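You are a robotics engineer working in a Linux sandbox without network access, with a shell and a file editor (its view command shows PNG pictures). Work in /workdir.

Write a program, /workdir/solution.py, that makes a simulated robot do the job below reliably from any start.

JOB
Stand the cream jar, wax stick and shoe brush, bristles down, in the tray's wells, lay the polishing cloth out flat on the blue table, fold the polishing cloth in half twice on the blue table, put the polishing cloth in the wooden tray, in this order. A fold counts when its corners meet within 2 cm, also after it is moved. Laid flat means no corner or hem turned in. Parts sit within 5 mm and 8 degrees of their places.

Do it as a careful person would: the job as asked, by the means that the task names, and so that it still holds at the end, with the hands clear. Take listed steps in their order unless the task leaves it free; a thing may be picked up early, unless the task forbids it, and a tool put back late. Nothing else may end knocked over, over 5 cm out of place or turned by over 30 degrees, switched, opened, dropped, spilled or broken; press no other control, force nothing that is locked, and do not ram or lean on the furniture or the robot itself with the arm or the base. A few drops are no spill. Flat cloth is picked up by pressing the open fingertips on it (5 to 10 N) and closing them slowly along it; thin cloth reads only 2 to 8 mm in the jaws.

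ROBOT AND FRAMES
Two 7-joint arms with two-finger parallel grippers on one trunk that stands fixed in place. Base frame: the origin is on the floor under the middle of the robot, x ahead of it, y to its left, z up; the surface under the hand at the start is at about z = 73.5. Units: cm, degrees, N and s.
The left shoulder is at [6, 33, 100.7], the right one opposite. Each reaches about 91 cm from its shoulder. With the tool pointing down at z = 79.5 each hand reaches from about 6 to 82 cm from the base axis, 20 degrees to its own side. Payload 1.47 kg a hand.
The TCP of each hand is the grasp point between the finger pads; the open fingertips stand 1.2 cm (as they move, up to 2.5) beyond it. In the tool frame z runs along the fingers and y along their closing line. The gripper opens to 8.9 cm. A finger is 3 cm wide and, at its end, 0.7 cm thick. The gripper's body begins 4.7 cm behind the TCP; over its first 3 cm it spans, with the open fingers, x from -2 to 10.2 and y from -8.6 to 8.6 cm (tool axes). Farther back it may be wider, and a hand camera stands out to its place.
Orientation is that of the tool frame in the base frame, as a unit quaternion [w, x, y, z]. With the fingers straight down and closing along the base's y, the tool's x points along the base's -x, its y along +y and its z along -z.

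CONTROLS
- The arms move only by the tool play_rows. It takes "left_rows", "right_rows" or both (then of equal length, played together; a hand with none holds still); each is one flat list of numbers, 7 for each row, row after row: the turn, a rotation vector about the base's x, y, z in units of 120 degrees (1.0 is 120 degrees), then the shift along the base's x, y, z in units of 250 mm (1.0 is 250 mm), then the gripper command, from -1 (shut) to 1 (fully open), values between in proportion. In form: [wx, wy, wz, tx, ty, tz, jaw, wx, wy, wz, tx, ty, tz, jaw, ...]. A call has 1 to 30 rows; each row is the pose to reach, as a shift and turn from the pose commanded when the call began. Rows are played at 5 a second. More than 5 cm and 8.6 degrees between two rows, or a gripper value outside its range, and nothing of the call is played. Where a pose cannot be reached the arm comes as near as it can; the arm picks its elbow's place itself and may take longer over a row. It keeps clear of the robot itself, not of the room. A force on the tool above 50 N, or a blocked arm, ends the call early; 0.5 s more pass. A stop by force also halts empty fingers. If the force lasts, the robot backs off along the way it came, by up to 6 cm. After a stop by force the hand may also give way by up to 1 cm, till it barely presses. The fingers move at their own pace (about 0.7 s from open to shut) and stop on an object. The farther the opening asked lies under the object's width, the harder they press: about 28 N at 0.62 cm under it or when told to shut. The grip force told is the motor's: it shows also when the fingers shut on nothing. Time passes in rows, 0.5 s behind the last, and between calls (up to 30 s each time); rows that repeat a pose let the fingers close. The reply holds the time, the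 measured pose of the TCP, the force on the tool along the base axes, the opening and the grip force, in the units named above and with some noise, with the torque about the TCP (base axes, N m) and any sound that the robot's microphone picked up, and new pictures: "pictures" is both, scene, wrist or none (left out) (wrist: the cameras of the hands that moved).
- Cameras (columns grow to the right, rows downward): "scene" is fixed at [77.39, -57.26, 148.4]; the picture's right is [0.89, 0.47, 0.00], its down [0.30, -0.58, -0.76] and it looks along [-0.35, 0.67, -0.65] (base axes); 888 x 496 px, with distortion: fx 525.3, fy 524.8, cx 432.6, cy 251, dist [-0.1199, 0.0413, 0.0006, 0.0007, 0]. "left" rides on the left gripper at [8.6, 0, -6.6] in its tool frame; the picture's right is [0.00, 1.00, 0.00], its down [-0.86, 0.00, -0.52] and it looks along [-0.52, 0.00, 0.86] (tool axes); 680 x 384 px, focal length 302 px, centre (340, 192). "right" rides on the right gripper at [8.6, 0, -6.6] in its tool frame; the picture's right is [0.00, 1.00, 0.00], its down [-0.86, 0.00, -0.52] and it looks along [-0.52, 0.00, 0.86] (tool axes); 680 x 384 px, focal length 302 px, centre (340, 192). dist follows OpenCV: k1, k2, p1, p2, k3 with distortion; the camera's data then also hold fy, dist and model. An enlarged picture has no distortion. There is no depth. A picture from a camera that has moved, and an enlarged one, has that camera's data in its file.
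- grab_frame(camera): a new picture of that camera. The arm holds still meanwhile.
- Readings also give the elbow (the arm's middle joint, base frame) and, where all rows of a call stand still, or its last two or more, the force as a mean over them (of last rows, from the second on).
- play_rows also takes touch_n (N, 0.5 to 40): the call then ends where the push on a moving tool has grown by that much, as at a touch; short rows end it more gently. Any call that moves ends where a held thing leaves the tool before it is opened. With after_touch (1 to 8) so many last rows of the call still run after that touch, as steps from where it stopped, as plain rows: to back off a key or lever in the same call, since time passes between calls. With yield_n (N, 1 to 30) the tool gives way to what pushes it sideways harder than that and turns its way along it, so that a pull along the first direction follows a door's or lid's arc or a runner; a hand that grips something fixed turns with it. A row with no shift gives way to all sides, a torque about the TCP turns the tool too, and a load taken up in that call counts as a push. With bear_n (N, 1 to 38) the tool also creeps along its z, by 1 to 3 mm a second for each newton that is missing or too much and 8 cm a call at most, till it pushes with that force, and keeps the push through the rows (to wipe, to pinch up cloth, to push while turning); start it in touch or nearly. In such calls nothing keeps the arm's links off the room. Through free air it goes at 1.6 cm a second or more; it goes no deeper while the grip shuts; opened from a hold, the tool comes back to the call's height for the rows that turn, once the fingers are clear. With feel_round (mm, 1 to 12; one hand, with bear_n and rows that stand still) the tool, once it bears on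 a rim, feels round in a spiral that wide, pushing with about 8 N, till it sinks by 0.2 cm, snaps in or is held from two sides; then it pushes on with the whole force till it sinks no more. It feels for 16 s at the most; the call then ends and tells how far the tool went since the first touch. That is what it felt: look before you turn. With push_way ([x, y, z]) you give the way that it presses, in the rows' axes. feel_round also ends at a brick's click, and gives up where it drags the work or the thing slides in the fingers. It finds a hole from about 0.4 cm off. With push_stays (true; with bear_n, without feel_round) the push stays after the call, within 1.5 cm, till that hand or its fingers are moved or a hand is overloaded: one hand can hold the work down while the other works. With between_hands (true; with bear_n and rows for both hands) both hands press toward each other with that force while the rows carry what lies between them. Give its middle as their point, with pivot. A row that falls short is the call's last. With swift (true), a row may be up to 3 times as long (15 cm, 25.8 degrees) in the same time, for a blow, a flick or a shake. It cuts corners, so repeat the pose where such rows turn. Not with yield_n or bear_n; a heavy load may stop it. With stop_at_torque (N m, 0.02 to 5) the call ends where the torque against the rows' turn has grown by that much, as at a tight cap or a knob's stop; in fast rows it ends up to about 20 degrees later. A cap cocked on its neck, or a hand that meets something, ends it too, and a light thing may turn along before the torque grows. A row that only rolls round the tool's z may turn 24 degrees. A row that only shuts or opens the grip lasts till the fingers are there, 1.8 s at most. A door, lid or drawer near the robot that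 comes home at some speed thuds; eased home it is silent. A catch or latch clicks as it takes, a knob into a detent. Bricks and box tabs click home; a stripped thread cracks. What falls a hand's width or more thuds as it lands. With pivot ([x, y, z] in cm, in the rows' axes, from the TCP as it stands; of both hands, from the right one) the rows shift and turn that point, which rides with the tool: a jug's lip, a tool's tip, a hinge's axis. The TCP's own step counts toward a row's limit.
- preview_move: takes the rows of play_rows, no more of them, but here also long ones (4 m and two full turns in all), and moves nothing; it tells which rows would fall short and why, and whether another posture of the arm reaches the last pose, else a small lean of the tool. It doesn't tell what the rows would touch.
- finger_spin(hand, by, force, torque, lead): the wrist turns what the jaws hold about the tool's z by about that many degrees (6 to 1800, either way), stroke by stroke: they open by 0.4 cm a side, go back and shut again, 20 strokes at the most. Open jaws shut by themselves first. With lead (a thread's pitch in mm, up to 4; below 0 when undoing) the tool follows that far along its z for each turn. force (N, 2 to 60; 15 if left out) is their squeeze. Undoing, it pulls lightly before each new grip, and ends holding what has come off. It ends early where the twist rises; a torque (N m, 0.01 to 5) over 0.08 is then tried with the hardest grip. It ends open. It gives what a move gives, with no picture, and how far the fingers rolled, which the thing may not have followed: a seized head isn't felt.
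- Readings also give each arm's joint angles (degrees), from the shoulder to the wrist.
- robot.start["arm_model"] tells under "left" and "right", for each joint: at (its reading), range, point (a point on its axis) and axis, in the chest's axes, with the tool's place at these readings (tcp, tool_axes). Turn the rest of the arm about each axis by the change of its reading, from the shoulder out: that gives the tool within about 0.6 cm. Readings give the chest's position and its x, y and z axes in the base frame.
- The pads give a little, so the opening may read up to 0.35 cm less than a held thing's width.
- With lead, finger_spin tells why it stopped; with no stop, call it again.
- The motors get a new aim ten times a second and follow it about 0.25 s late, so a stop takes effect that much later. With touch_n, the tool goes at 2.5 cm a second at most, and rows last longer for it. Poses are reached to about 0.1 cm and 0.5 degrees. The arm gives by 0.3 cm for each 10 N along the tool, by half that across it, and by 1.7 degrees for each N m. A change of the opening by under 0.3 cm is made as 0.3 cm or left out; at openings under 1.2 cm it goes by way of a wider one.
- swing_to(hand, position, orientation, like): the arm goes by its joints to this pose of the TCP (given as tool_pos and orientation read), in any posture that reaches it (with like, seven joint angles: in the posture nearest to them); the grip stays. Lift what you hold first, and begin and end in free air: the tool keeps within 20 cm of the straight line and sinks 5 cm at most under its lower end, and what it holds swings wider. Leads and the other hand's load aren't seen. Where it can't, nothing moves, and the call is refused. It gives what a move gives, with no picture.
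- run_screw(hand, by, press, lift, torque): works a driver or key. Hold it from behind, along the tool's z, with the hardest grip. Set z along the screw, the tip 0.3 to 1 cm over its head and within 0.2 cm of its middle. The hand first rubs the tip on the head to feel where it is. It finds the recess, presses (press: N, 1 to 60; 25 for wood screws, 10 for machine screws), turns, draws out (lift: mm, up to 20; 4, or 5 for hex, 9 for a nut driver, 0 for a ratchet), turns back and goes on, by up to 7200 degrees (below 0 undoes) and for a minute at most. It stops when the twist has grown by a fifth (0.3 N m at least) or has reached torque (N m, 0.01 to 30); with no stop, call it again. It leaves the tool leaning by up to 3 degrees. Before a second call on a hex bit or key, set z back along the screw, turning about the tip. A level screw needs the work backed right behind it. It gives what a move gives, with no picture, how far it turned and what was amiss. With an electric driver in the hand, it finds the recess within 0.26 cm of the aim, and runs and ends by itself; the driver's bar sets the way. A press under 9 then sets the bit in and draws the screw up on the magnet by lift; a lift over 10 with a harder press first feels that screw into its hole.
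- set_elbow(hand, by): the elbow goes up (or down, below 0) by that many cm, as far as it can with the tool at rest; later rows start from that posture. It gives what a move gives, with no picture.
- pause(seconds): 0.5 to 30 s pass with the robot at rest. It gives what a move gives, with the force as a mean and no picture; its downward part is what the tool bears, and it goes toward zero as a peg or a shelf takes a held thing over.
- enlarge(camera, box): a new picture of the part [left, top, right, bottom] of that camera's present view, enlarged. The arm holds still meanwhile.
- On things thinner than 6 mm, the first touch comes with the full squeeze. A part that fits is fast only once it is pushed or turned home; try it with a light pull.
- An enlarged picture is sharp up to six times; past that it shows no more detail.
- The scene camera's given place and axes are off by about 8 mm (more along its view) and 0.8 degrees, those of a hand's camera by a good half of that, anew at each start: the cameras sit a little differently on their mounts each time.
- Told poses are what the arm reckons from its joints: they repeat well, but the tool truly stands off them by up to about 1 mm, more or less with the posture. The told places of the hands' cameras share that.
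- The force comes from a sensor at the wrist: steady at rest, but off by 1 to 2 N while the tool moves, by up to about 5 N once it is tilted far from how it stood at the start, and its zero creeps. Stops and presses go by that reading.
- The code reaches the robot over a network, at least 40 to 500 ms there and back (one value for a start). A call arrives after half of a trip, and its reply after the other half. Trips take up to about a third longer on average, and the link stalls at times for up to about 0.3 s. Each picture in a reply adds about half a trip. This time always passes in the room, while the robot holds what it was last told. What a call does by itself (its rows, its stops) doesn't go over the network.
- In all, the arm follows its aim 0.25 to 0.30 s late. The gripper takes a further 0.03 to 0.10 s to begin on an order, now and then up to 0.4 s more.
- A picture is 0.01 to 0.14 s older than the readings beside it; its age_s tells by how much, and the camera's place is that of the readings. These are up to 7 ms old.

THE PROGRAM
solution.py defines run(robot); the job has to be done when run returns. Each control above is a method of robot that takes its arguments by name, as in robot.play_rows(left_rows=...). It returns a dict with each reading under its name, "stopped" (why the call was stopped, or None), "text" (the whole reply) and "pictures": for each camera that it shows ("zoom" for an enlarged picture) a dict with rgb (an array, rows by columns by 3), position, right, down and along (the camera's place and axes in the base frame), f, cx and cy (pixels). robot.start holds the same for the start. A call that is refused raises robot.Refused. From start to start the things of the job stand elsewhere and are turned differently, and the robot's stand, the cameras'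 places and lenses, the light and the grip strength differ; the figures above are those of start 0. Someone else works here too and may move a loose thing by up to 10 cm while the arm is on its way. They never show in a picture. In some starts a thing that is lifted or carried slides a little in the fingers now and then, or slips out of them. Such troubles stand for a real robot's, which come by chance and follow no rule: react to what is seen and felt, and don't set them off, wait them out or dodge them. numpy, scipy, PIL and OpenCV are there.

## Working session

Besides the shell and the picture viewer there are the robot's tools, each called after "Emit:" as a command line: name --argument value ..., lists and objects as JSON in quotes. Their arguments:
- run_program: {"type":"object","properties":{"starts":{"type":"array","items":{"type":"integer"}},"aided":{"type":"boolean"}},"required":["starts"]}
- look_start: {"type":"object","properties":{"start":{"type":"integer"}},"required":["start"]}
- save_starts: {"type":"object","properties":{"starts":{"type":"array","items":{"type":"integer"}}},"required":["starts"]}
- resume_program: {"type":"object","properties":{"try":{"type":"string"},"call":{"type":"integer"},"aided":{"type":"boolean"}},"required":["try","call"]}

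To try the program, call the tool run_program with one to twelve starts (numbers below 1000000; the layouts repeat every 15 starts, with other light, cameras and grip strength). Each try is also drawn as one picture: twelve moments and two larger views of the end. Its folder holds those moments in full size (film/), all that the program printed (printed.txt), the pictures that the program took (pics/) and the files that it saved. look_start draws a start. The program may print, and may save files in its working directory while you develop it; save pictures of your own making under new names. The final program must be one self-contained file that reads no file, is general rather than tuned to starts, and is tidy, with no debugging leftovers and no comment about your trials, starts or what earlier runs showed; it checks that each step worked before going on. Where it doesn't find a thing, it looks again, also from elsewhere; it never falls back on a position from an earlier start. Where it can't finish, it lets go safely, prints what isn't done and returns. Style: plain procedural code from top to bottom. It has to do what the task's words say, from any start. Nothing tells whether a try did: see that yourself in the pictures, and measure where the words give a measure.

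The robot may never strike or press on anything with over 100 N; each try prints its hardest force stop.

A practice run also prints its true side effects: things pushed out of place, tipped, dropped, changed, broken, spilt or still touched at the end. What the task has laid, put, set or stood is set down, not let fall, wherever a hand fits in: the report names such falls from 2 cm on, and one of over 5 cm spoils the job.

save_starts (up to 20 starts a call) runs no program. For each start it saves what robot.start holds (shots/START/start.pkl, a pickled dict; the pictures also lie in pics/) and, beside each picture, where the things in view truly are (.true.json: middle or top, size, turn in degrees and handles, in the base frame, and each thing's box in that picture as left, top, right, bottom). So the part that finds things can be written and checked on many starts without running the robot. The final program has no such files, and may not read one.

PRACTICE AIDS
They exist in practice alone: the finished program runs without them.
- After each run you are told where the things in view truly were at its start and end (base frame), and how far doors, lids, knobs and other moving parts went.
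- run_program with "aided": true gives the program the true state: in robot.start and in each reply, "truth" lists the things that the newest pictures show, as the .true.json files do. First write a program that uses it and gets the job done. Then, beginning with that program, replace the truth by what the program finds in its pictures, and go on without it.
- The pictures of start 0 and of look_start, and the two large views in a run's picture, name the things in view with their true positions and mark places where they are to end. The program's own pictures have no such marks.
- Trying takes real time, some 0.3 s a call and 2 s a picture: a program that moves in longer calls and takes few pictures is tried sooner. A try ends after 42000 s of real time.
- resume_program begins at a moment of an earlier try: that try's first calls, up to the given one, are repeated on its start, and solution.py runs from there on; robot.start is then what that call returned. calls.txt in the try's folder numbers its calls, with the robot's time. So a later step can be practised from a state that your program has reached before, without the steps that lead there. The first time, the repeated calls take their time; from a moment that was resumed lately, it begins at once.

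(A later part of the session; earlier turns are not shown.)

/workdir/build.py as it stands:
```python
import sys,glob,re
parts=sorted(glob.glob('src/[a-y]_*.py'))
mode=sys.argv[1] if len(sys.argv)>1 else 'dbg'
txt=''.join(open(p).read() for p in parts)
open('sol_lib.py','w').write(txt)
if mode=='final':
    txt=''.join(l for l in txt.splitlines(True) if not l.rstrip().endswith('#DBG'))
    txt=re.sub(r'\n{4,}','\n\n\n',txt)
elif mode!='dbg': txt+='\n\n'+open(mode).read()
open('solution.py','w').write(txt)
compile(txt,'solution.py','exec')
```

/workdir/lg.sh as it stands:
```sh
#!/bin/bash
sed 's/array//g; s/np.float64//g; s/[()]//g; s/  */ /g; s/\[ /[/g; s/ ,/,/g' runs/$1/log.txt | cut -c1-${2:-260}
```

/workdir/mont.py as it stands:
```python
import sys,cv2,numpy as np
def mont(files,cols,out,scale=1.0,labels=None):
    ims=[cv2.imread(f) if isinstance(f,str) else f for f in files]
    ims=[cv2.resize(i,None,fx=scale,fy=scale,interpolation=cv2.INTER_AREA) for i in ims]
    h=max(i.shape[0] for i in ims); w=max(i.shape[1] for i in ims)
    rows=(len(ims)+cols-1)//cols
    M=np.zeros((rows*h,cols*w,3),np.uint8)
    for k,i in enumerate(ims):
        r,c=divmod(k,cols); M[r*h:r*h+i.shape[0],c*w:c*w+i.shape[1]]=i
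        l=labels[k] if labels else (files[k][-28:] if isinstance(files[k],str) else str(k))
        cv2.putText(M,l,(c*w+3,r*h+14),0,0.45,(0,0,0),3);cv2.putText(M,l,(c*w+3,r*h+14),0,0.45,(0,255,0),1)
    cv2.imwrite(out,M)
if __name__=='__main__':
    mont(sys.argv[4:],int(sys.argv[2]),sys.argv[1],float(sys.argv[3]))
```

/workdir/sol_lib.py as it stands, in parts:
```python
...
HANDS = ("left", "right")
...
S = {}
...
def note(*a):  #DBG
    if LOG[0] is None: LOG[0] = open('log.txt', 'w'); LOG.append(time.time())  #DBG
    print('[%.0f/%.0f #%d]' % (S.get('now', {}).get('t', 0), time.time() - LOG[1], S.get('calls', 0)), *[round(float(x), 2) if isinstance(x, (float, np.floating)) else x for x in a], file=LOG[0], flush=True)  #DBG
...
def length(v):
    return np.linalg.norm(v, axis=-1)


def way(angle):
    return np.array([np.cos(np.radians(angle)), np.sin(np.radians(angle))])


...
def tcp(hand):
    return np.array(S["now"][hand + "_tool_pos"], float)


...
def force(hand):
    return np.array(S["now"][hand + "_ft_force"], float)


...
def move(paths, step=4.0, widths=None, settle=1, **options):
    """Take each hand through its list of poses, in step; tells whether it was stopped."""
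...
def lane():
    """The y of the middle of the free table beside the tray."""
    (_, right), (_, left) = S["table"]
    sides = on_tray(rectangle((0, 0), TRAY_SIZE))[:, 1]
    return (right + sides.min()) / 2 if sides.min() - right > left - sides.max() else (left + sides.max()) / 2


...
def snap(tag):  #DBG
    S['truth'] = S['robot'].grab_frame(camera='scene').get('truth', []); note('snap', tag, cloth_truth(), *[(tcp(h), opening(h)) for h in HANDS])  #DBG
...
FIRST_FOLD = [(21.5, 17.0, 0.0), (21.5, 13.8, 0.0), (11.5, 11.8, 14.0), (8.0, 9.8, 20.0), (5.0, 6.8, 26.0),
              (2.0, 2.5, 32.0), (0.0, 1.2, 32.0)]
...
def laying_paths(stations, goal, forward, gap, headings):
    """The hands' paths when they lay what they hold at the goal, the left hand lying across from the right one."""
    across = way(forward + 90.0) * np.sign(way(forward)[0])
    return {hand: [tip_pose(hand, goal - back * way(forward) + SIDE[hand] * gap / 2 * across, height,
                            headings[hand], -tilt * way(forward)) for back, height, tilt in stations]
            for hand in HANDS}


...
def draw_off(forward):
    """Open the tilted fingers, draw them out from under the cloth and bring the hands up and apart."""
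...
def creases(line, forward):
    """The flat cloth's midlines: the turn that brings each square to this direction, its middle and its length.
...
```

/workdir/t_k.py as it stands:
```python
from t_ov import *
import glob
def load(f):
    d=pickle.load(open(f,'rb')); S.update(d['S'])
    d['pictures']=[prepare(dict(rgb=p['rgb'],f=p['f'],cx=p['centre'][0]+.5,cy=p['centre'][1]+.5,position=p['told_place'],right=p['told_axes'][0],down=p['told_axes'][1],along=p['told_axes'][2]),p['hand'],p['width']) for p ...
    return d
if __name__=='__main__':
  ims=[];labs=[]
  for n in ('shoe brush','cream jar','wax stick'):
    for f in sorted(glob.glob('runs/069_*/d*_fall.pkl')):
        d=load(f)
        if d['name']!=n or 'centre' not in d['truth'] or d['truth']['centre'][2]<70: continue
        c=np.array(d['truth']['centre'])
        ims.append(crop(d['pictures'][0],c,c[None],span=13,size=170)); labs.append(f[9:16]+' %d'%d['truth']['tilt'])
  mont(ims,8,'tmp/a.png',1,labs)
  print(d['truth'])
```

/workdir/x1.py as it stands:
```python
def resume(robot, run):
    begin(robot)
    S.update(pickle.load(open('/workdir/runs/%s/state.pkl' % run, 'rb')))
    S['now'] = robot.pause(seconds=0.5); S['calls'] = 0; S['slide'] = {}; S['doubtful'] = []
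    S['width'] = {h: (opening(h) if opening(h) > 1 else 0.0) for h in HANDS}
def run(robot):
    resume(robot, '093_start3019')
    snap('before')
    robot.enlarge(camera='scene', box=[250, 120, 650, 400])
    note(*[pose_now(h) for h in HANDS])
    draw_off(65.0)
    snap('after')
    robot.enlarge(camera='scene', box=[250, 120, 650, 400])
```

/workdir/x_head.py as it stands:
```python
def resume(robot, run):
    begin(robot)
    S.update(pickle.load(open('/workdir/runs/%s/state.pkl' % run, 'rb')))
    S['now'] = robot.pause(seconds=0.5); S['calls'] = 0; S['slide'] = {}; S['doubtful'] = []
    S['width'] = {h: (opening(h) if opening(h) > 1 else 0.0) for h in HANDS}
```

View /workdir/tmp/a.png

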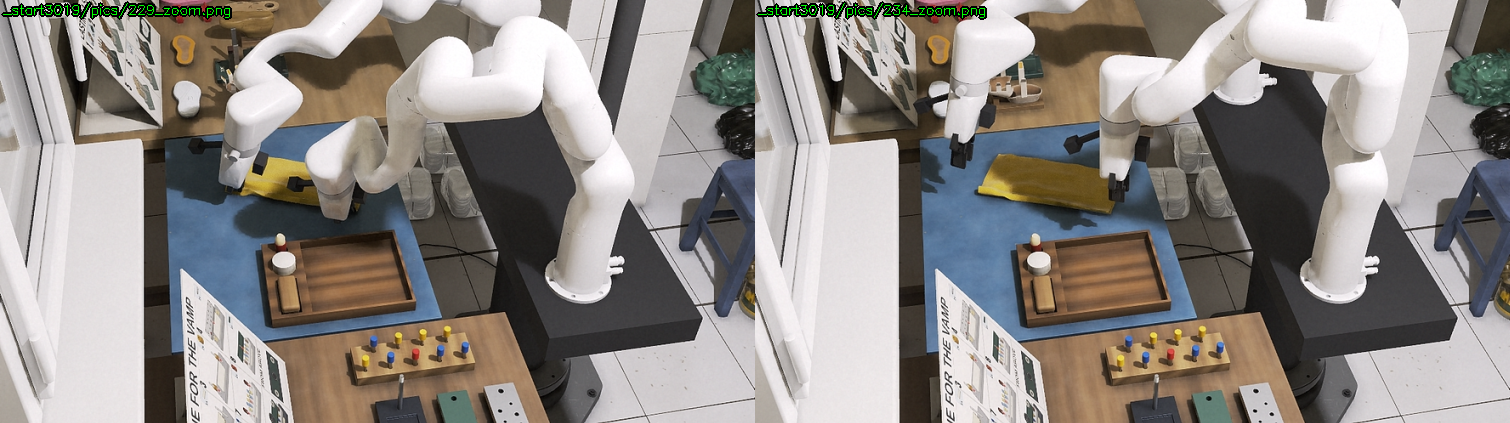

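```bash
cd /workdir && cat > t_z3.py <<'E'
from recon import *
rows=[]
for r in sorted(glob.glob('runs/08[267]_*')+glob.glob('runs/090_*')):
    fs=sorted(glob.glob(r+'/d*.pkl'),key=lambda f:int(os.path.basename(f)[1:].split('_')[0]))
    for a,b in zip(fs,fs[1:]):
        if 'flat' in a and 'see' in b:
            A=pickle.load(open(a,'rb')); B=pickle.load(open(b,'rb'))
            if not B['truth'] or not A['truth']: continue
            S.update(A['S'])
            c0=np.array(A['truth'][0]); c=np.array(B['truth'][0])
            turn,middle,span=creases(A['line'],65.0)[0]
            f=way(65-turn); al=way(-25-turn)
            side=(c0[:,:2]-middle)@f; end=(c0[:,:2]-middle)@al
            s=''
            for e in (-1,1):
                try: fr=[i for i in range(4) if side[i]>0 and end[i]*e>0][0]; bk=[i for i in range(4) if side[i]<0 and end[i]*e>0][0]
                except: continue
                d=c[fr]-c[bk]
                s+=' | pinch off %5.2f  across %5.2f along %5.2f z %.1f %.1f (z0 %.1f %.1f) gap %.2f'%(side[fr]+side[bk],d[:2]@way(65),d[:2]@way(-25),c[fr,2]-73.5,c[bk,2]-73.5,c0[fr,2]-73.5,c0[bk,2]-73.5,length(d))
            print('%-22s'%b[5:-8],'y%3d turn %4d'%(S['tray'][1]-19.5,turn),s)
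E
python3 t_z3.py
```

```text
082_start45/d722       y  0 turn   66  | pinch off  0.38  across  0.22 along 29.58 z 0.1 0.1 (z0 0.1 0.9) gap 29.58 | pinch off  0.33  across -0.21 along 29.12 z 0.7 1.3 (z0 0.5 1.2) gap 29.13
082_start46/d187       y  5 turn   64  | pinch off  0.18  across  0.13 along 29.62 z 0.1 0.2 (z0 0.1 0.1) gap 29.62 | pinch off -0.09  across  0.14 along 29.40 z 0.2 0.4 (z0 0.1 0.1) gap 29.40
082_start47/d310       y  0 turn   65  | pinch off  0.27  across  0.31 along 29.54 z 0.1 0.1 (z0 0.1 0.2) gap 29.54 | pinch off -0.07  across  0.05 along 29.22 z 0.1 0.2 (z0 0.1 0.1) gap 29.22
082_start48/d219       y -9 turn   63  | pinch off  0.23  across  1.48 along 27.55 z 0.1 0.1 (z0 0.1 0.9) gap 27.59 | pinch off -0.14  across  0.28 along 29.22 z 0.1 0.1 (z0 0.1 0.1) gap 29.22
082_start49/d306       y  5 turn   66  | pinch off  0.08  across  0.35 along 29.63 z 0.1 0.1 (z0 0.7 0.5) gap 29.63 | pinch off  0.16  across -0.40 along 29.43 z 0.8 0.1 (z0 0.5 0.2) gap 29.44
082_start51/d582       y  0 turn  -24  | pinch off  0.07  across -0.02 along -0.76 z 0.3 1.8 (z0 0.3 1.0) gap 1.68 | pinch off  0.49  across  5.52 along -3.79 z 0.1 1.3 (z0 0.9 0.3) gap 6.80
082_start51/d823       y  0 turn  -24  | pinch off  0.21  across -0.02 along  0.89 z 0.1 0.3 (z0 0.1 0.1) gap 0.92 | pinch off  0.14  across  0.81 along -0.16 z 0.1 0.4 (z0 1.3 0.1) gap 0.88
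082_start53/d180       y  0 turn  -23  | pinch off -0.30  across  0.14 along -0.18 z 0.1 0.3 (z0 0.1 0.2) gap 0.30 | pinch off  0.35  across  0.14 along -0.18 z 0.3 0.5 (z0 0.1 0.1) gap 0.30
082_start54/d210       y  0 turn  -22  | pinch off  0.16  across  0.06 along -0.58 z 0.2 0.6 (z0 0.1 0.2) gap 0.71 | pinch off -0.18  across -0.04 along -0.31 z 0.1 0.5 (z0 0.1 0.1) gap 0.51
082_start55/d193       y  0 turn  -23  | pinch off  0.03  across  0.33 along -0.48 z 0.2 0.9 (z0 0.1 0.4) gap 0.91 | pinch off -0.11  across  0.01 along -0.22 z 0.1 0.2 (z0 0.1 0.1) gap 0.24
082_start55/d731       y  0 turn  -26  | pinch off  0.38  across -0.30 along -0.63 z 0.1 1.6 (z0 0.5 1.3) gap 1.66 | pinch off  0.09  across -0.17 along -0.36 z 0.2 1.2 (z0 0.1 0.7) gap 1.08
082_start57/d230       y  0 turn   65  | pinch off -0.37  across  0.13 along 29.62 z 0.1 0.1 (z0 0.3 0.1) gap 29.62 | pinch off -0.32  across  0.35 along 29.63 z 0.6 0.2 (z0 0.3 0.1) gap 29.63
082_start66/d187       y  0 turn  -26  | pinch off  0.42  across  0.02 along -0.67 z 0.2 1.7 (z0 0.1 1.2) gap 1.64 | pinch off  0.10  across -0.04 along -0.09 z 0.1 0.3 (z0 0.3 0.1) gap 0.22
086_start60/d185       y  0 turn  -23  | pinch off -0.44  across -0.03 along -0.54 z 0.1 0.6 (z0 0.1 0.1) gap 0.73 | pinch off  0.19  across  0.03 along  0.54 z 0.8 1.4 (z0 0.1 0.8) gap 0.81
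086_start61/d281       y  5 turn  -21  | pinch off  0.15  across  0.10 along -0.27 z 0.1 0.3 (z0 0.1 0.1) gap 0.35 | pinch off -0.29  across  0.09 along -0.04 z 0.1 0.4 (z0 0.1 0.1) gap 0.32
086_start63/d160       y -9 turn  -26  | pinch off  0.39  across  0.42 along -0.53 z 0.1 0.3 (z0 0.1 0.1) gap 0.70 | pinch off -0.12  across  0.05 along -0.13 z 0.1 0.2 (z0 0.1 0.2) gap 0.17
086_start65/d183       y  0 turn   65  | pinch off -0.00  across  0.35 along 29.63 z 0.3 0.1 (z0 0.1 0.1) gap 29.63 | pinch off -0.19  across  2.65 along 29.11 z 0.6 0.3 (z0 0.4 0.1) gap 29.23
086_start67/d168       y  0 turn  -21  | pinch off  0.04  across  0.10 along -0.49 z 0.1 0.5 (z0 0.1 0.2) gap 0.64 | pinch off  0.54  across  0.15 along -0.40 z 0.1 0.5 (z0 0.1 0.3) gap 0.58
086_start68/d250       y  0 turn   63  | pinch off  0.46  across -1.91 along 29.03 z 0.1 1.6 (z0 0.5 0.1) gap 29.13 | pinch off  0.29  across -0.17 along 29.21 z 0.7 2.5 (z0 0.2 0.1) gap 29.27
086_start68/d584       y  0 turn   64  | pinch off  0.30  across  0.67 along 29.59 z 0.2 0.1 (z0 0.1 0.1) gap 29.60 | pinch off -0.31  across  0.41 along 29.05 z 1.9 0.3 (z0 1.4 0.1) gap 29.09
086_start68/d903       y  0 turn  -27  | pinch off -0.35  across  0.36 along -0.17 z 0.1 0.1 (z0 0.4 0.1) gap 0.40 | pinch off -0.04  across  0.05 along -0.13 z 0.1 0.3 (z0 0.6 0.1) gap 0.24
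086_start70/d202       y  0 turn  -23  | pinch off -0.19  across  0.14 along -0.18 z 0.1 0.2 (z0 0.3 0.1) gap 0.24 | pinch off  0.18  across  0.19 along -0.31 z 0.1 0.2 (z0 0.1 0.1) gap 0.37
086_start71/d216       y  0 turn   60  | pinch off  0.35  across -0.13 along 29.30 z 0.1 0.1 (z0 0.1 0.2) gap 29.30 | pinch off  0.49  across -0.58 along 29.51 z 0.5 0.5 (z0 0.1 0.3) gap 29.52
086_start71/d376       y  0 turn   66  | pinch off  0.16  across  0.26 along 29.67 z 0.2 0.1 (z0 0.1 0.1) gap 29.67 | pinch off  0.23  across  0.37 along 28.96 z 1.5 0.8 (z0 1.3 0.5) gap 28.97
086_start72/d147       y  0 turn  -25  | pinch off -0.15  across  0.26 along  0.32 z 0.1 0.3 (z0 0.1 0.1) gap 0.46 | pinch off  0.21  across  0.36 along  0.05 z 0.2 1.1 (z0 0.8 0.1) gap 0.97
086_start72/d312       y  0 turn   64  | pinch off  0.37  across  0.22 along 29.58 z 0.2 0.3 (z0 0.1 0.1) gap 29.58 | pinch off  0.17  across  0.09 along 29.53 z 0.2 0.4 (z0 0.1 0.3) gap 29.53
086_start72/d1395      y  0 turn  -22  | pinch off  0.27  across -0.13 along -0.05 z 0.1 1.2 (z0 0.1 0.8) gap 1.11 | pinch off  0.10  across  1.55 along  0.49 z 0.1 0.1 (z0 0.5 0.1) gap 1.63
086_start73/d339       y  0 turn  -24  | pinch off -0.22  across  0.87 along -0.74 z 0.1 0.2 (z0 0.1 0.1) gap 1.14 | pinch off  0.45  across -0.11 along -0.72 z 0.1 0.3 (z0 1.1 0.2) gap 0.75
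086_start74/d229       y  5 turn   64  | pinch off -0.10  across  0.21 along 29.80 z 0.1 0.1 (z0 0.1 1.0) gap 29.80 | pinch off  0.01  across  0.13 along 29.62 z 0.6 0.3 (z0 0.4 0.1) gap 29.62
086_start81/d220       y  0 turn  -23  | pinch off  0.08  across  0.40 along -0.08 z 0.1 0.5 (z0 0.1 0.3) gap 0.57 | pinch off -0.15  across  0.19 along -0.31 z 0.1 0.2 (z0 0.1 0.1) gap 0.37
087_start75/d153       y  0 turn   64  | pinch off  0.19  across  0.09 along 29.53 z 0.3 0.1 (z0 0.1 0.2) gap 29.53 | pinch off -0.01  across  0.11 along 28.86 z 0.5 0.3 (z0 0.2 0.1) gap 28.86
087_start77/d167       y  0 turn   63  | pinch off  0.20  across -0.02 along -0.98 z 0.2 0.5 (z0 0.1 0.2) gap 1.03 | pinch off -0.16  across  0.63 along -0.30 z 0.2 0.4 (z0 0.2 0.1) gap 0.73
087_start78/d143       y -9 turn  -22  | pinch off  0.08  across -0.16 along -0.81 z 0.1 0.4 (z0 0.1 0.1) gap 0.88 | pinch off  0.03  across  0.10 along -0.49 z 0.1 0.3 (z0 0.6 0.4) gap 0.54
087_start79/d329       y  5 turn   65  | pinch off  0.02  across  0.58 along 29.63 z 0.5 0.1 (z0 0.1 1.0) gap 29.64 | pinch off -0.08  across  0.49 along 29.45 z 0.8 0.8 (z0 0.4 0.1) gap 29.46
087_start80/d197       y  0 turn  -21  | pinch off  0.01  across  0.27 along -29.48 z 1.0 0.5 (z0 0.8 0.3) gap 29.48 | pinch off  0.08  across -0.26 along -29.67 z 0.1 0.1 (z0 0.1 0.1) gap 29.67
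087_start82/d208       y  0 turn   65  | pinch off -0.16  across  0.71 along 29.68 z 0.1 0.1 (z0 0.1 0.2) gap 29.69 | pinch off -0.74  across  0.27 along 29.44 z 0.5 0.2 (z0 0.2 0.1) gap 29.45
087_start83/d239       y  0 turn   63  | pinch off  0.33  across  0.62 along 29.72 z 0.3 0.1 (z0 0.4 0.7) gap 29.73 | pinch off -0.12  across -0.09 along 29.39 z 1.6 0.2 (z0 0.8 0.1) gap 29.42
087_start83/d371       y  0 turn  -21  | pinch off  0.02  across  0.41 along -0.30 z 0.1 0.3 (z0 0.2 0.1) gap 0.55 | pinch off  0.12  across  0.14 along -0.18 z 0.1 0.2 (z0 0.3 0.1) gap 0.24
087_start84/d292       y  0 turn   63  | pinch off  0.11  across  0.98 along 29.78 z 0.1 0.1 (z0 0.1 0.1) gap 29.79 | pinch off  0.04  across  0.23 along 29.35 z 0.2 0.1 (z0 0.1 0.1) gap 29.36
087_start86/d215       y  0 turn   70  | pinch off  0.05  across  0.26 along 29.67 z 0.4 0.1 (z0 0.9 0.5) gap 29.67 | pinch off  0.06  across -0.40 along 29.20 z 0.7 0.7 (z0 0.2 0.3) gap 29.21
087_start87/d173       y  0 turn  -24  | pinch off  0.07  across  0.10 along -0.27 z 0.1 0.3 (z0 0.2 0.1) gap 0.35 | pinch off -0.41  across  0.22 along  0.01 z 0.1 0.8 (z0 0.1 0.4) gap 0.73
087_start88/d340       y  0 turn  -20  | pinch off -0.09  across  0.55 along -0.48 z 0.6 0.7 (z0 0.4 0.1) gap 0.73 | pinch off  0.34  across  0.15 along -0.40 z 0.1 0.4 (z0 0.1 0.3) gap 0.52
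087_start89/d225       y  6 turn  -19  | pinch off  0.13  across  0.73 along -0.34 z 0.1 0.6 (z0 0.4 0.2) gap 0.94 | pinch off  0.51  across  0.06 along -0.58 z 0.1 0.2 (z0 0.1 0.1) gap 0.59
090_start100/d426      y  0 turn   64  | pinch off  0.64  across  0.02 along -0.67 z 0.1 1.2 (z0 0.1 0.7) gap 1.29 | pinch off -0.59  across  0.28 along -0.57 z 0.1 0.3 (z0 0.1 0.1) gap 0.67
090_start101/d167      y  0 turn  -22  | pinch off  0.07  across -0.12 along -0.50 z 0.1 0.3 (z0 0.1 0.1) gap 0.55 | pinch off -0.02  across -0.05 along  0.13 z 0.2 0.4 (z0 0.1 0.1) gap 0.24
090_start90/d263       y  0 turn  -19  | pinch off -0.28  across  0.16 along -0.85 z 0.2 1.5 (z0 0.2 1.3) gap 1.56 | pinch off  0.56  across  0.15 along -0.62 z 0.1 0.2 (z0 0.2 0.1) gap 0.65
090_start91/d172       y  5 turn  -24  | pinch off  0.06  across -0.13 along -0.05 z 0.1 0.3 (z0 0.1 0.1) gap 0.24 | pinch off -0.18  across  0.41 along -0.30 z 0.1 0.2 (z0 0.8 0.1) gap 0.52
090_start92/d280       y  0 turn   67  | pinch off  0.30  across  0.02 along -0.89 z 0.1 1.1 (z0 0.2 0.8) gap 1.34 | pinch off -0.12  across  0.46 along -0.43 z 0.1 0.3 (z0 0.1 0.1) gap 0.66
090_start93/d181       y -9 turn   60  | pinch off  0.00  across  0.18 along -0.08 z 0.1 0.4 (z0 0.1 0.1) gap 0.36 | pinch off  0.04  across  0.32 along -0.26 z 0.1 0.2 (z0 0.1 0.1) gap 0.42
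090_start94/d221       y  5 turn   64  | pinch off  0.20  across  0.10 along -0.49 z 0.1 0.2 (z0 0.3 0.1) gap 0.51 | pinch off -0.09  across  0.32 along -0.26 z 0.1 0.3 (z0 0.2 0.1) gap 0.46
090_start95/d136       y  0 turn   65  | pinch off -0.10  across  0.74 along -1.01 z 0.3 0.4 (z0 0.1 0.1) gap 1.26 | pinch off  0.06  across  0.16 along -1.07 z 0.1 0.2 (z0 0.3 0.1) gap 1.09
090_start95/d395       y  0 turn   69  | pinch off  0.02  across -0.30 along -0.41 z 0.1 0.9 (z0 0.1 0.4) gap 0.95 | pinch off -0.08  across  0.28 along -0.35 z 0.1 0.2 (z0 0.1 0.1) gap 0.46
090_start96/d249       y  0 turn   67  | pinch off  0.23  across  0.06 along -0.58 z 0.1 1.2 (z0 0.1 0.8) gap 1.24 | pinch off  0.65  across  0.46 along -0.43 z 0.1 0.2 (z0 0.1 0.1) gap 0.64
090_start97/d177       y  0 turn   63  | pinch off  0.28  across -0.04 along -0.09 z 0.1 0.7 (z0 0.3 0.7) gap 0.61 | pinch off -0.01  across  0.17 along  0.36 z 0.1 0.3 (z0 0.1 0.2) gap 0.45
090_start99/d185       y  0 turn   65  | pinch off  0.17  across  0.47 along -0.66 z 0.1 0.4 (z0 0.1 0.1) gap 0.86 | pinch off  0.09  across  0.15 along -0.40 z 0.1 0.3 (z0 0.2 0.1) gap 0.47
```

```bash
cd /workdir && cat x_head.py > x1.py && cat >> x1.py <<'E'
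def run(robot):
    resume(robot, '093_start3019')
    def look(tag):
        snap(tag); robot.enlarge(camera='scene', box=[320, 170, 560, 305])
    look('hang')
    goal = np.array([S["edge"] + 22.0, lane() + 6.0])
    laying = laying_paths(FIRST_FOLD, goal, 65.0, length(tcp('left') - tcp('right')), dict.fromkeys(HANDS, -25.0))
    for a, b in ((1, 2), (2, 3), (3, 4), (4, 5), (5, 7)):
        move({h: p[a:b] for h, p in laying.items()}, step=1.5)
        look(FIRST_FOLD[b - 1])
E
python3 build.py x1.py
```

```text
(no output)
```

Emit:
resume_program --try "093_start3019" --call 188 --aided true

```text
start 3019: the program ran to its end; ended at 390 s after 18 calls; force stops 0; side effects: care cloth is still touched; picture: runs/095_start3019/film.png
truly, at the start (base frame, cm): shoe brush middle [74.9, 19.0, 75.2], turned 50.0 degrees; cream jar middle [66.7, 6.1, 75.5], turned 164.0 degrees; wax stick middle [69.4, 30.2, 76.4], turned -64.0 degrees; polishing cloth middle [76.6, -6.1, 75.2], its own corners [[73.5, 3.8, 73.6], [76.9, -4.7, 73.6], [86.9, -15.0, 73.4], [70.6, -2.5, 73.8]], 20% lying open; blue table top [59.0, 5.5, 73.5], turned 0.0 degrees; wooden tray top [48.5, 25.0, 74.1], turned -90.0 degrees; guide plate middle [29.0, 64.5, 75.3], turned -90.0 degrees; ninth strap end middle [58.6, -33.8, 82.3], turned to 125.0 degrees (shut 0.0, open 125.0); top plate middle [37.2, 64.5, 75.8], turned -90.0 degrees; rib rest middle [29.0, 64.5, 74.1], turned -90.0 degrees; medium punch middle [33.2, 49.0, 76.5], turned -90.0 degrees; medium punch middle [37.6, 49.0, 76.5], turned -90.0 degrees; large punch middle [42.0, 49.0, 76.5], turned -90.0 degrees; small punch middle [35.4, 45.0, 76.5], turned -90.0 degrees; die base middle [46.5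, 64.5, 78.6], turned -90.0 degrees; small punch middle [39.8, 45.0, 76.5], turned -90.0 degrees
truly, at the end (base frame, cm): shoe brush middle [61.8, 29.8, 75.8], turned 90.0 degrees; cream jar middle [61.7, 21.9, 76.1], turned 75.0 degrees; wax stick middle [61.8, 17.1, 77.0], turned -155.0 degrees; polishing cloth middle [55.9, -5.3, 74.0], its own corners [[39.6, -5.3, 73.6], [39.9, -5.9, 75.3], [66.5, -17.8, 73.6], [66.9, -16.0, 73.6]], 49% lying open; blue table top [59.0, 5.5, 73.5], turned 0.0 degrees; wooden tray top [48.5, 25.0, 74.1], turned -90.0 degrees; wooden tray middle [52.0, 25.0, 74.8], turned -90.0 degrees; third strap end middle [67.0, -33.7, 82.2], turned to 125.0 degrees (shut 0.0, open 125.0); fourth strap end middle [68.9, -36.2, 82.2], turned to 125.0 degrees (shut 0.0, open 125.0); moulded upper middle [61.2, -37.1, 78.1], turned 0.0 degrees; filled outsole middle [78.0, -41.0, 74.2], turned -90.0 degrees; medium punch middle [48.6, 45.0, 76.5], turned -90.0 degrees; small punch middle [44.2, 45.0, 76.5], turned -90.0 degrees; small punch middle [39.8, 45.0, 76.5], turned -90.0 degrees; small punch middle [35.4, 45.0, 76.5], turned -90.0 degrees; punch rack middle [42.0, 47.0, 74.6], turned -90.0 degrees
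truly, parts that move: ninth strap end turns from 0 (shut) to 125 (open) degrees: 125 at the start, 125 to 125 on the way, 125 at the end; eighth strap end turns from 0 (shut) to 125 (open) degrees: 125 at the start, 125 to 125 on the way, 125 at the end; seventh strap end turns from 0 (shut) to 125 (open) degrees: 125 at the start, 125 to 125 on the way, 125 at the end; sixth strap end turns from 0 (shut) to 125 (open) degrees: 125 at the start, 125 to 125 on the way, 125 at the end; window handle turns from 0 (shut) to 90 (open) degrees: 0 at the start, 0 to 0 on the way, 0 at the end; first strap end turns from 0 (shut) to 125 (open) degrees: 125 at the start, 125 to 125 on the way, 125 at the end; second strap end turns from 0 (shut) to 125 (open) degrees: 125 at the start, 125 to 125 on the way, 125 at the end; third strap end turns from 0 (shut) to 125 (open) degrees: 125 at the start, 125 to 125 on the way, 125 at the end
```

```bash
cd /workdir && ./lg.sh 095_start3019 400; python3 mont.py tmp/a.png 3 0.56 runs/095_start3019/pics/*zoom.png
```

```text
[378/0 #0] snap hang [[36.3, -12.5, 77.2], [35.4, -14.5, 77.5], [61.9, -26.2, 77.5], [60.2, -23.5, 77.6]], 0.14, 91.8 [37.49, -14.05, 92.91], 0.23 [59.92, -24.53, 92.86], 0.23
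[380/11 #1] snap 21.5, 13.8, 0.0 [[36.5, -12.3, 74.1], [35.6, -14.2, 74.3], [62.0, -26.0, 74.4], [60.2, -23.4, 74.5]], 0.14, 88.7 [37.54, -13.97, 89.74], 0.23 [59.94, -24.53, 89.8 ], 0.23
[383/29 #2] snap 11.5, 11.8, 14.0 [[38.3, -8.1, 73.6], [37.7, -9.5, 74.0], [64.8, -21.1, 73.6], [65.2, -16.5, 73.6]], 0.25, 86.6 [41.96, -4.44, 87.72], 0.23 [64.4, -14.88, 87.63], 0.23
[385/41 #3] snap 8.0, 9.8, 20.0 [[38.9, -7.2, 73.6], [38.4, -8.4, 74.4], [65.5, -19.7, 73.6], [65.1, -16.6, 73.6]], 0.32, 84.6 [43.57, -1.02, 85.56], 0.23 [66.04, -11.49, 85.63], 0.23
[387/55 #4] snap 5.0, 6.8, 26.0 [[38.9, -7.1, 73.6], [38.7, -8.2, 74.9], [65.5, -20.0, 73.6], [65.2, -17.0, 73.6]], 0.41, 81.8 [44.89, 1.87, 82.51], 0.23 [67.07, -8.68, 82.66], 0.23
[389/72 #5] snap 0.0, 1.2, 32.0 [[39.6, -5.3, 73.6], [39.9, -5.8, 75.3], [66.5, -17.8, 73.6], [66.9, -16.0, 73.6]], 0.49, 76.4 [47.11, 6.66, 76.73], 0.23 [68.67, -4.22, 76.95], 0.23
```

View /workdir/tmp/a.png

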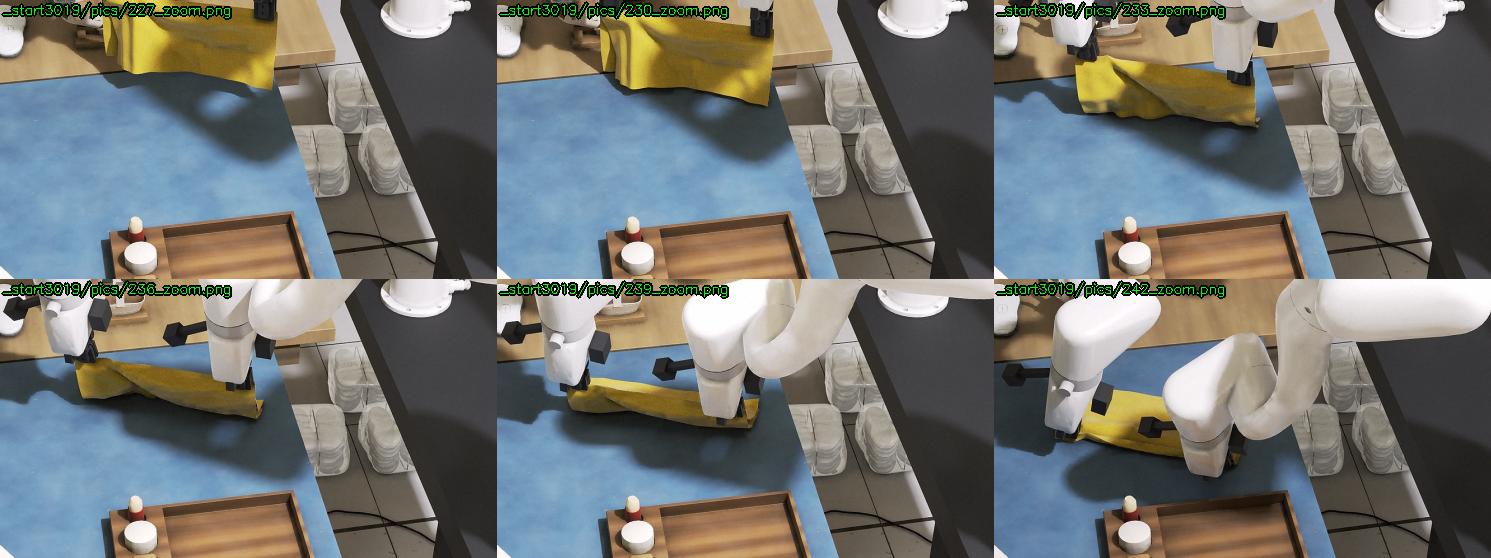

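```bash
cd /workdir && cat x_head.py > x1.py && cat >> x1.py <<'E'
def run(robot):
    resume(robot, '093_start3019')
    def look(tag):
        snap(tag); robot.enlarge(camera='scene', box=[320, 170, 560, 305]); note(force('left'), force('right'), length(tcp('left') - tcp('right')))
    goal = np.array([S["edge"] + 22.0, lane() + 6.0]); H = dict.fromkeys(HANDS, -25.0)
    move(laying_paths(FIRST_FOLD[:1], goal, 65.0, 30.0, H), step=0.15, settle=0, touch_n=2.0)
    look('taut')
    laying = laying_paths(FIRST_FOLD, goal, 65.0, length(tcp('left') - tcp('right')) - 0.5, H)
    for a, b in ((1, 2), (2, 3), (3, 5), (5, 7)):
        move({h: p[a:b] for h, p in laying.items()}, step=1.5)
        look(FIRST_FOLD[b - 1])
    draw_off(65.0); look('off')
E
python3 build.py x1.py
```

```text
(no output)
```

Emit:
resume_program --try "093_start3019" --call 188 --aided true

```text
start 3019: the program ran to its end; ended at 396 s after 21 calls; force stops 0; side effects: none; picture: runs/096_start3019/film.png
truly, at the start (base frame, cm): shoe brush middle [74.9, 19.0, 75.2], turned 50.0 degrees; cream jar middle [66.7, 6.1, 75.5], turned 164.0 degrees; wax stick middle [69.4, 30.2, 76.4], turned -64.0 degrees; polishing cloth middle [76.6, -6.1, 75.2], its own corners [[73.5, 3.8, 73.6], [76.9, -4.7, 73.6], [86.9, -15.0, 73.4], [70.6, -2.5, 73.8]], 20% lying open; blue table top [59.0, 5.5, 73.5], turned 0.0 degrees; wooden tray top [48.5, 25.0, 74.1], turned -90.0 degrees; guide plate middle [29.0, 64.5, 75.3], turned -90.0 degrees; ninth strap end middle [58.6, -33.8, 82.3], turned to 125.0 degrees (shut 0.0, open 125.0); top plate middle [37.2, 64.5, 75.8], turned -90.0 degrees; rib rest middle [29.0, 64.5, 74.1], turned -90.0 degrees; medium punch middle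 [33.2, 49.0, 76.5], turned -90.0 degrees; medium punch middle [37.6, 49.0, 76.5], turned -90.0 degrees; large punch middle [42.0, 49.0, 76.5], turned -90.0 degrees; small punch middle [35.4, 45.0, 76.5], turned -90.0 degrees; die base middle [46.5, 64.5, 78.6], turned -90.0 degrees; small punch middle [39.8, 45.0, 76.5], turned -90.0 degrees
truly, at the end (base frame, cm): shoe brush middle [61.8, 29.8, 75.8], turned 90.0 degrees; cream jar middle [61.7, 21.9, 76.1], turned 75.0 degrees; wax stick middle [61.8, 17.1, 77.0], turned -155.0 degrees; polishing cloth middle [55.5, -5.6, 73.8], its own corners [[38.9, -4.8, 73.6], [39.9, -5.8, 75.2], [66.2, -17.9, 73.8], [65.7, -17.8, 73.6]], 50% lying open; blue table top [59.0, 5.5, 73.5], turned 0.0 degrees; wooden tray top [48.5, 25.0, 74.1], turned -90.0 degrees; wooden tray middle [52.0, 25.0, 74.8], turned -90.0 degrees; second strap end middle [64.5, -33.3, 82.2], turned to 125.0 degrees (shut 0.0, open 125.0); small punch middle [44.2, 45.0, 76.5], turned -90.0 degrees; first strap end middle [62.2, -33.3, 82.2], turned to 125.0 degrees (shut 0.0, open 125.0); medium punch middle [48.6, 45.0, 76.5], turned -90.0 degrees; small punch middle [39.8, 45.0, 76.5], turned -90.0 degrees; small punch middle [35.4, 45.0, 76.5], turned -90.0 degrees; ninth strap end middle [58.6, -33.8, 82.3], turned to 125.0 degrees (shut 0.0, open 125.0); punch rack middle [42.0, 47.0, 74.6], turned -90.0 degrees; medium punch middle [46.4, 49.0, 76.5], turned -90.0 degrees
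truly, parts that move: ninth strap end turns from 0 (shut) to 125 (open) degrees: 125 at the start, 125 to 125 on the way, 125 at the end; first strap end turns from 0 (shut) to 125 (open) degrees: 125 at the start, 125 to 125 on the way, 125 at the end; second strap end turns from 0 (shut) to 125 (open) degrees: 125 at the start, 125 to 125 on the way, 125 at the end; third strap end turns from 0 (shut) to 125 (open) degrees: 125 at the start, 125 to 125 on the way, 125 at the end; fourth strap end turns from 0 (shut) to 125 (open) degrees: 125 at the start, 125 to 125 on the way, 125 at the end
```

```bash
cd /workdir && ./lg.sh 096_start3019 400; python3 mont.py tmp/a.png 3 0.56 runs/096_start3019/pics/*zoom.png
```

```text
[380/0 #1] snap taut [[36.3, -12.3, 77.3], [35.5, -14.3, 77.5], [62.1, -25.7, 77.5], [60.3, -23.5, 77.6]], 0.13, 91.8 [37.43, -13.88, 92.92], 0.23 [60.15, -24.64, 92.91], 0.23
[380/2 #1] [1.5 -0.6 0.4] [-0.8 0.9 0. ] 25.14
[382/12 #2] snap 21.5, 13.8, 0.0 [[36.0, -12.1, 74.0], [35.6, -14.4, 74.3], [62.2, -25.9, 74.4], [61.1, -24.4, 74.1]], 0.12, 88.6 [37.46, -14.09, 89.71], 0.23 [59.89, -24.51, 89.75], 0.23
[382/13 #2] [0.1 0. 0.5] [0. -0.1 0.4] 24.73
[384/27 #3] snap 11.5, 11.8, 14.0 [[38.0, -7.8, 73.6], [37.9, -9.3, 73.9], [65.1, -20.6, 73.6], [64.7, -19.6, 73.6]], 0.22, 86.6 [42.05, -4.45, 87.67], 0.23 [64.38, -14.79, 87.68], 0.23
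[384/29 #3] [0.3 -0.1 0.7] [0.1 -0.1 0. ] 24.61
[387/42 #4] snap 5.0, 6.8, 26.0 [[38.4, -6.8, 73.6], [38.8, -8.1, 74.9], [65.3, -20.0, 73.7], [64.9, -19.2, 73.6]], 0.39, 81.7 [44.96, 1.83, 82.5 ], 0.23 [67.04, -8.73, 82.61], 0.23
[387/43 #4] [0.5 -0.4 0.8] [0. -0.2 0.2] 24.48
[389/57 #5] snap 0.0, 1.2, 32.0 [[38.8, -4.8, 73.6], [39.8, -5.7, 75.2], [66.2, -17.9, 73.8], [65.7, -17.8, 73.6]], 0.48, 76.4 [47.2, 6.65, 76.85], 0.23 [68.63, -4.17, 76.95], 0.23
[389/59 #5] [0.7 -0.5 0.9] [-0.1 0. 0.3] 24.01
[395/72 #8] snap off [[38.9, -4.8, 73.6], [39.9, -5.8, 75.2], [66.2, -17.9, 73.8], [65.7, -17.8, 73.6]], 0.5, 75.2 [44.63, 12.98, 86.81], 2.52 [74.14, -2.36, 87.11], 2.56
[395/73 #8] [0.2 0.2 0.2] [0.3 0. 0.4] 33.26
```

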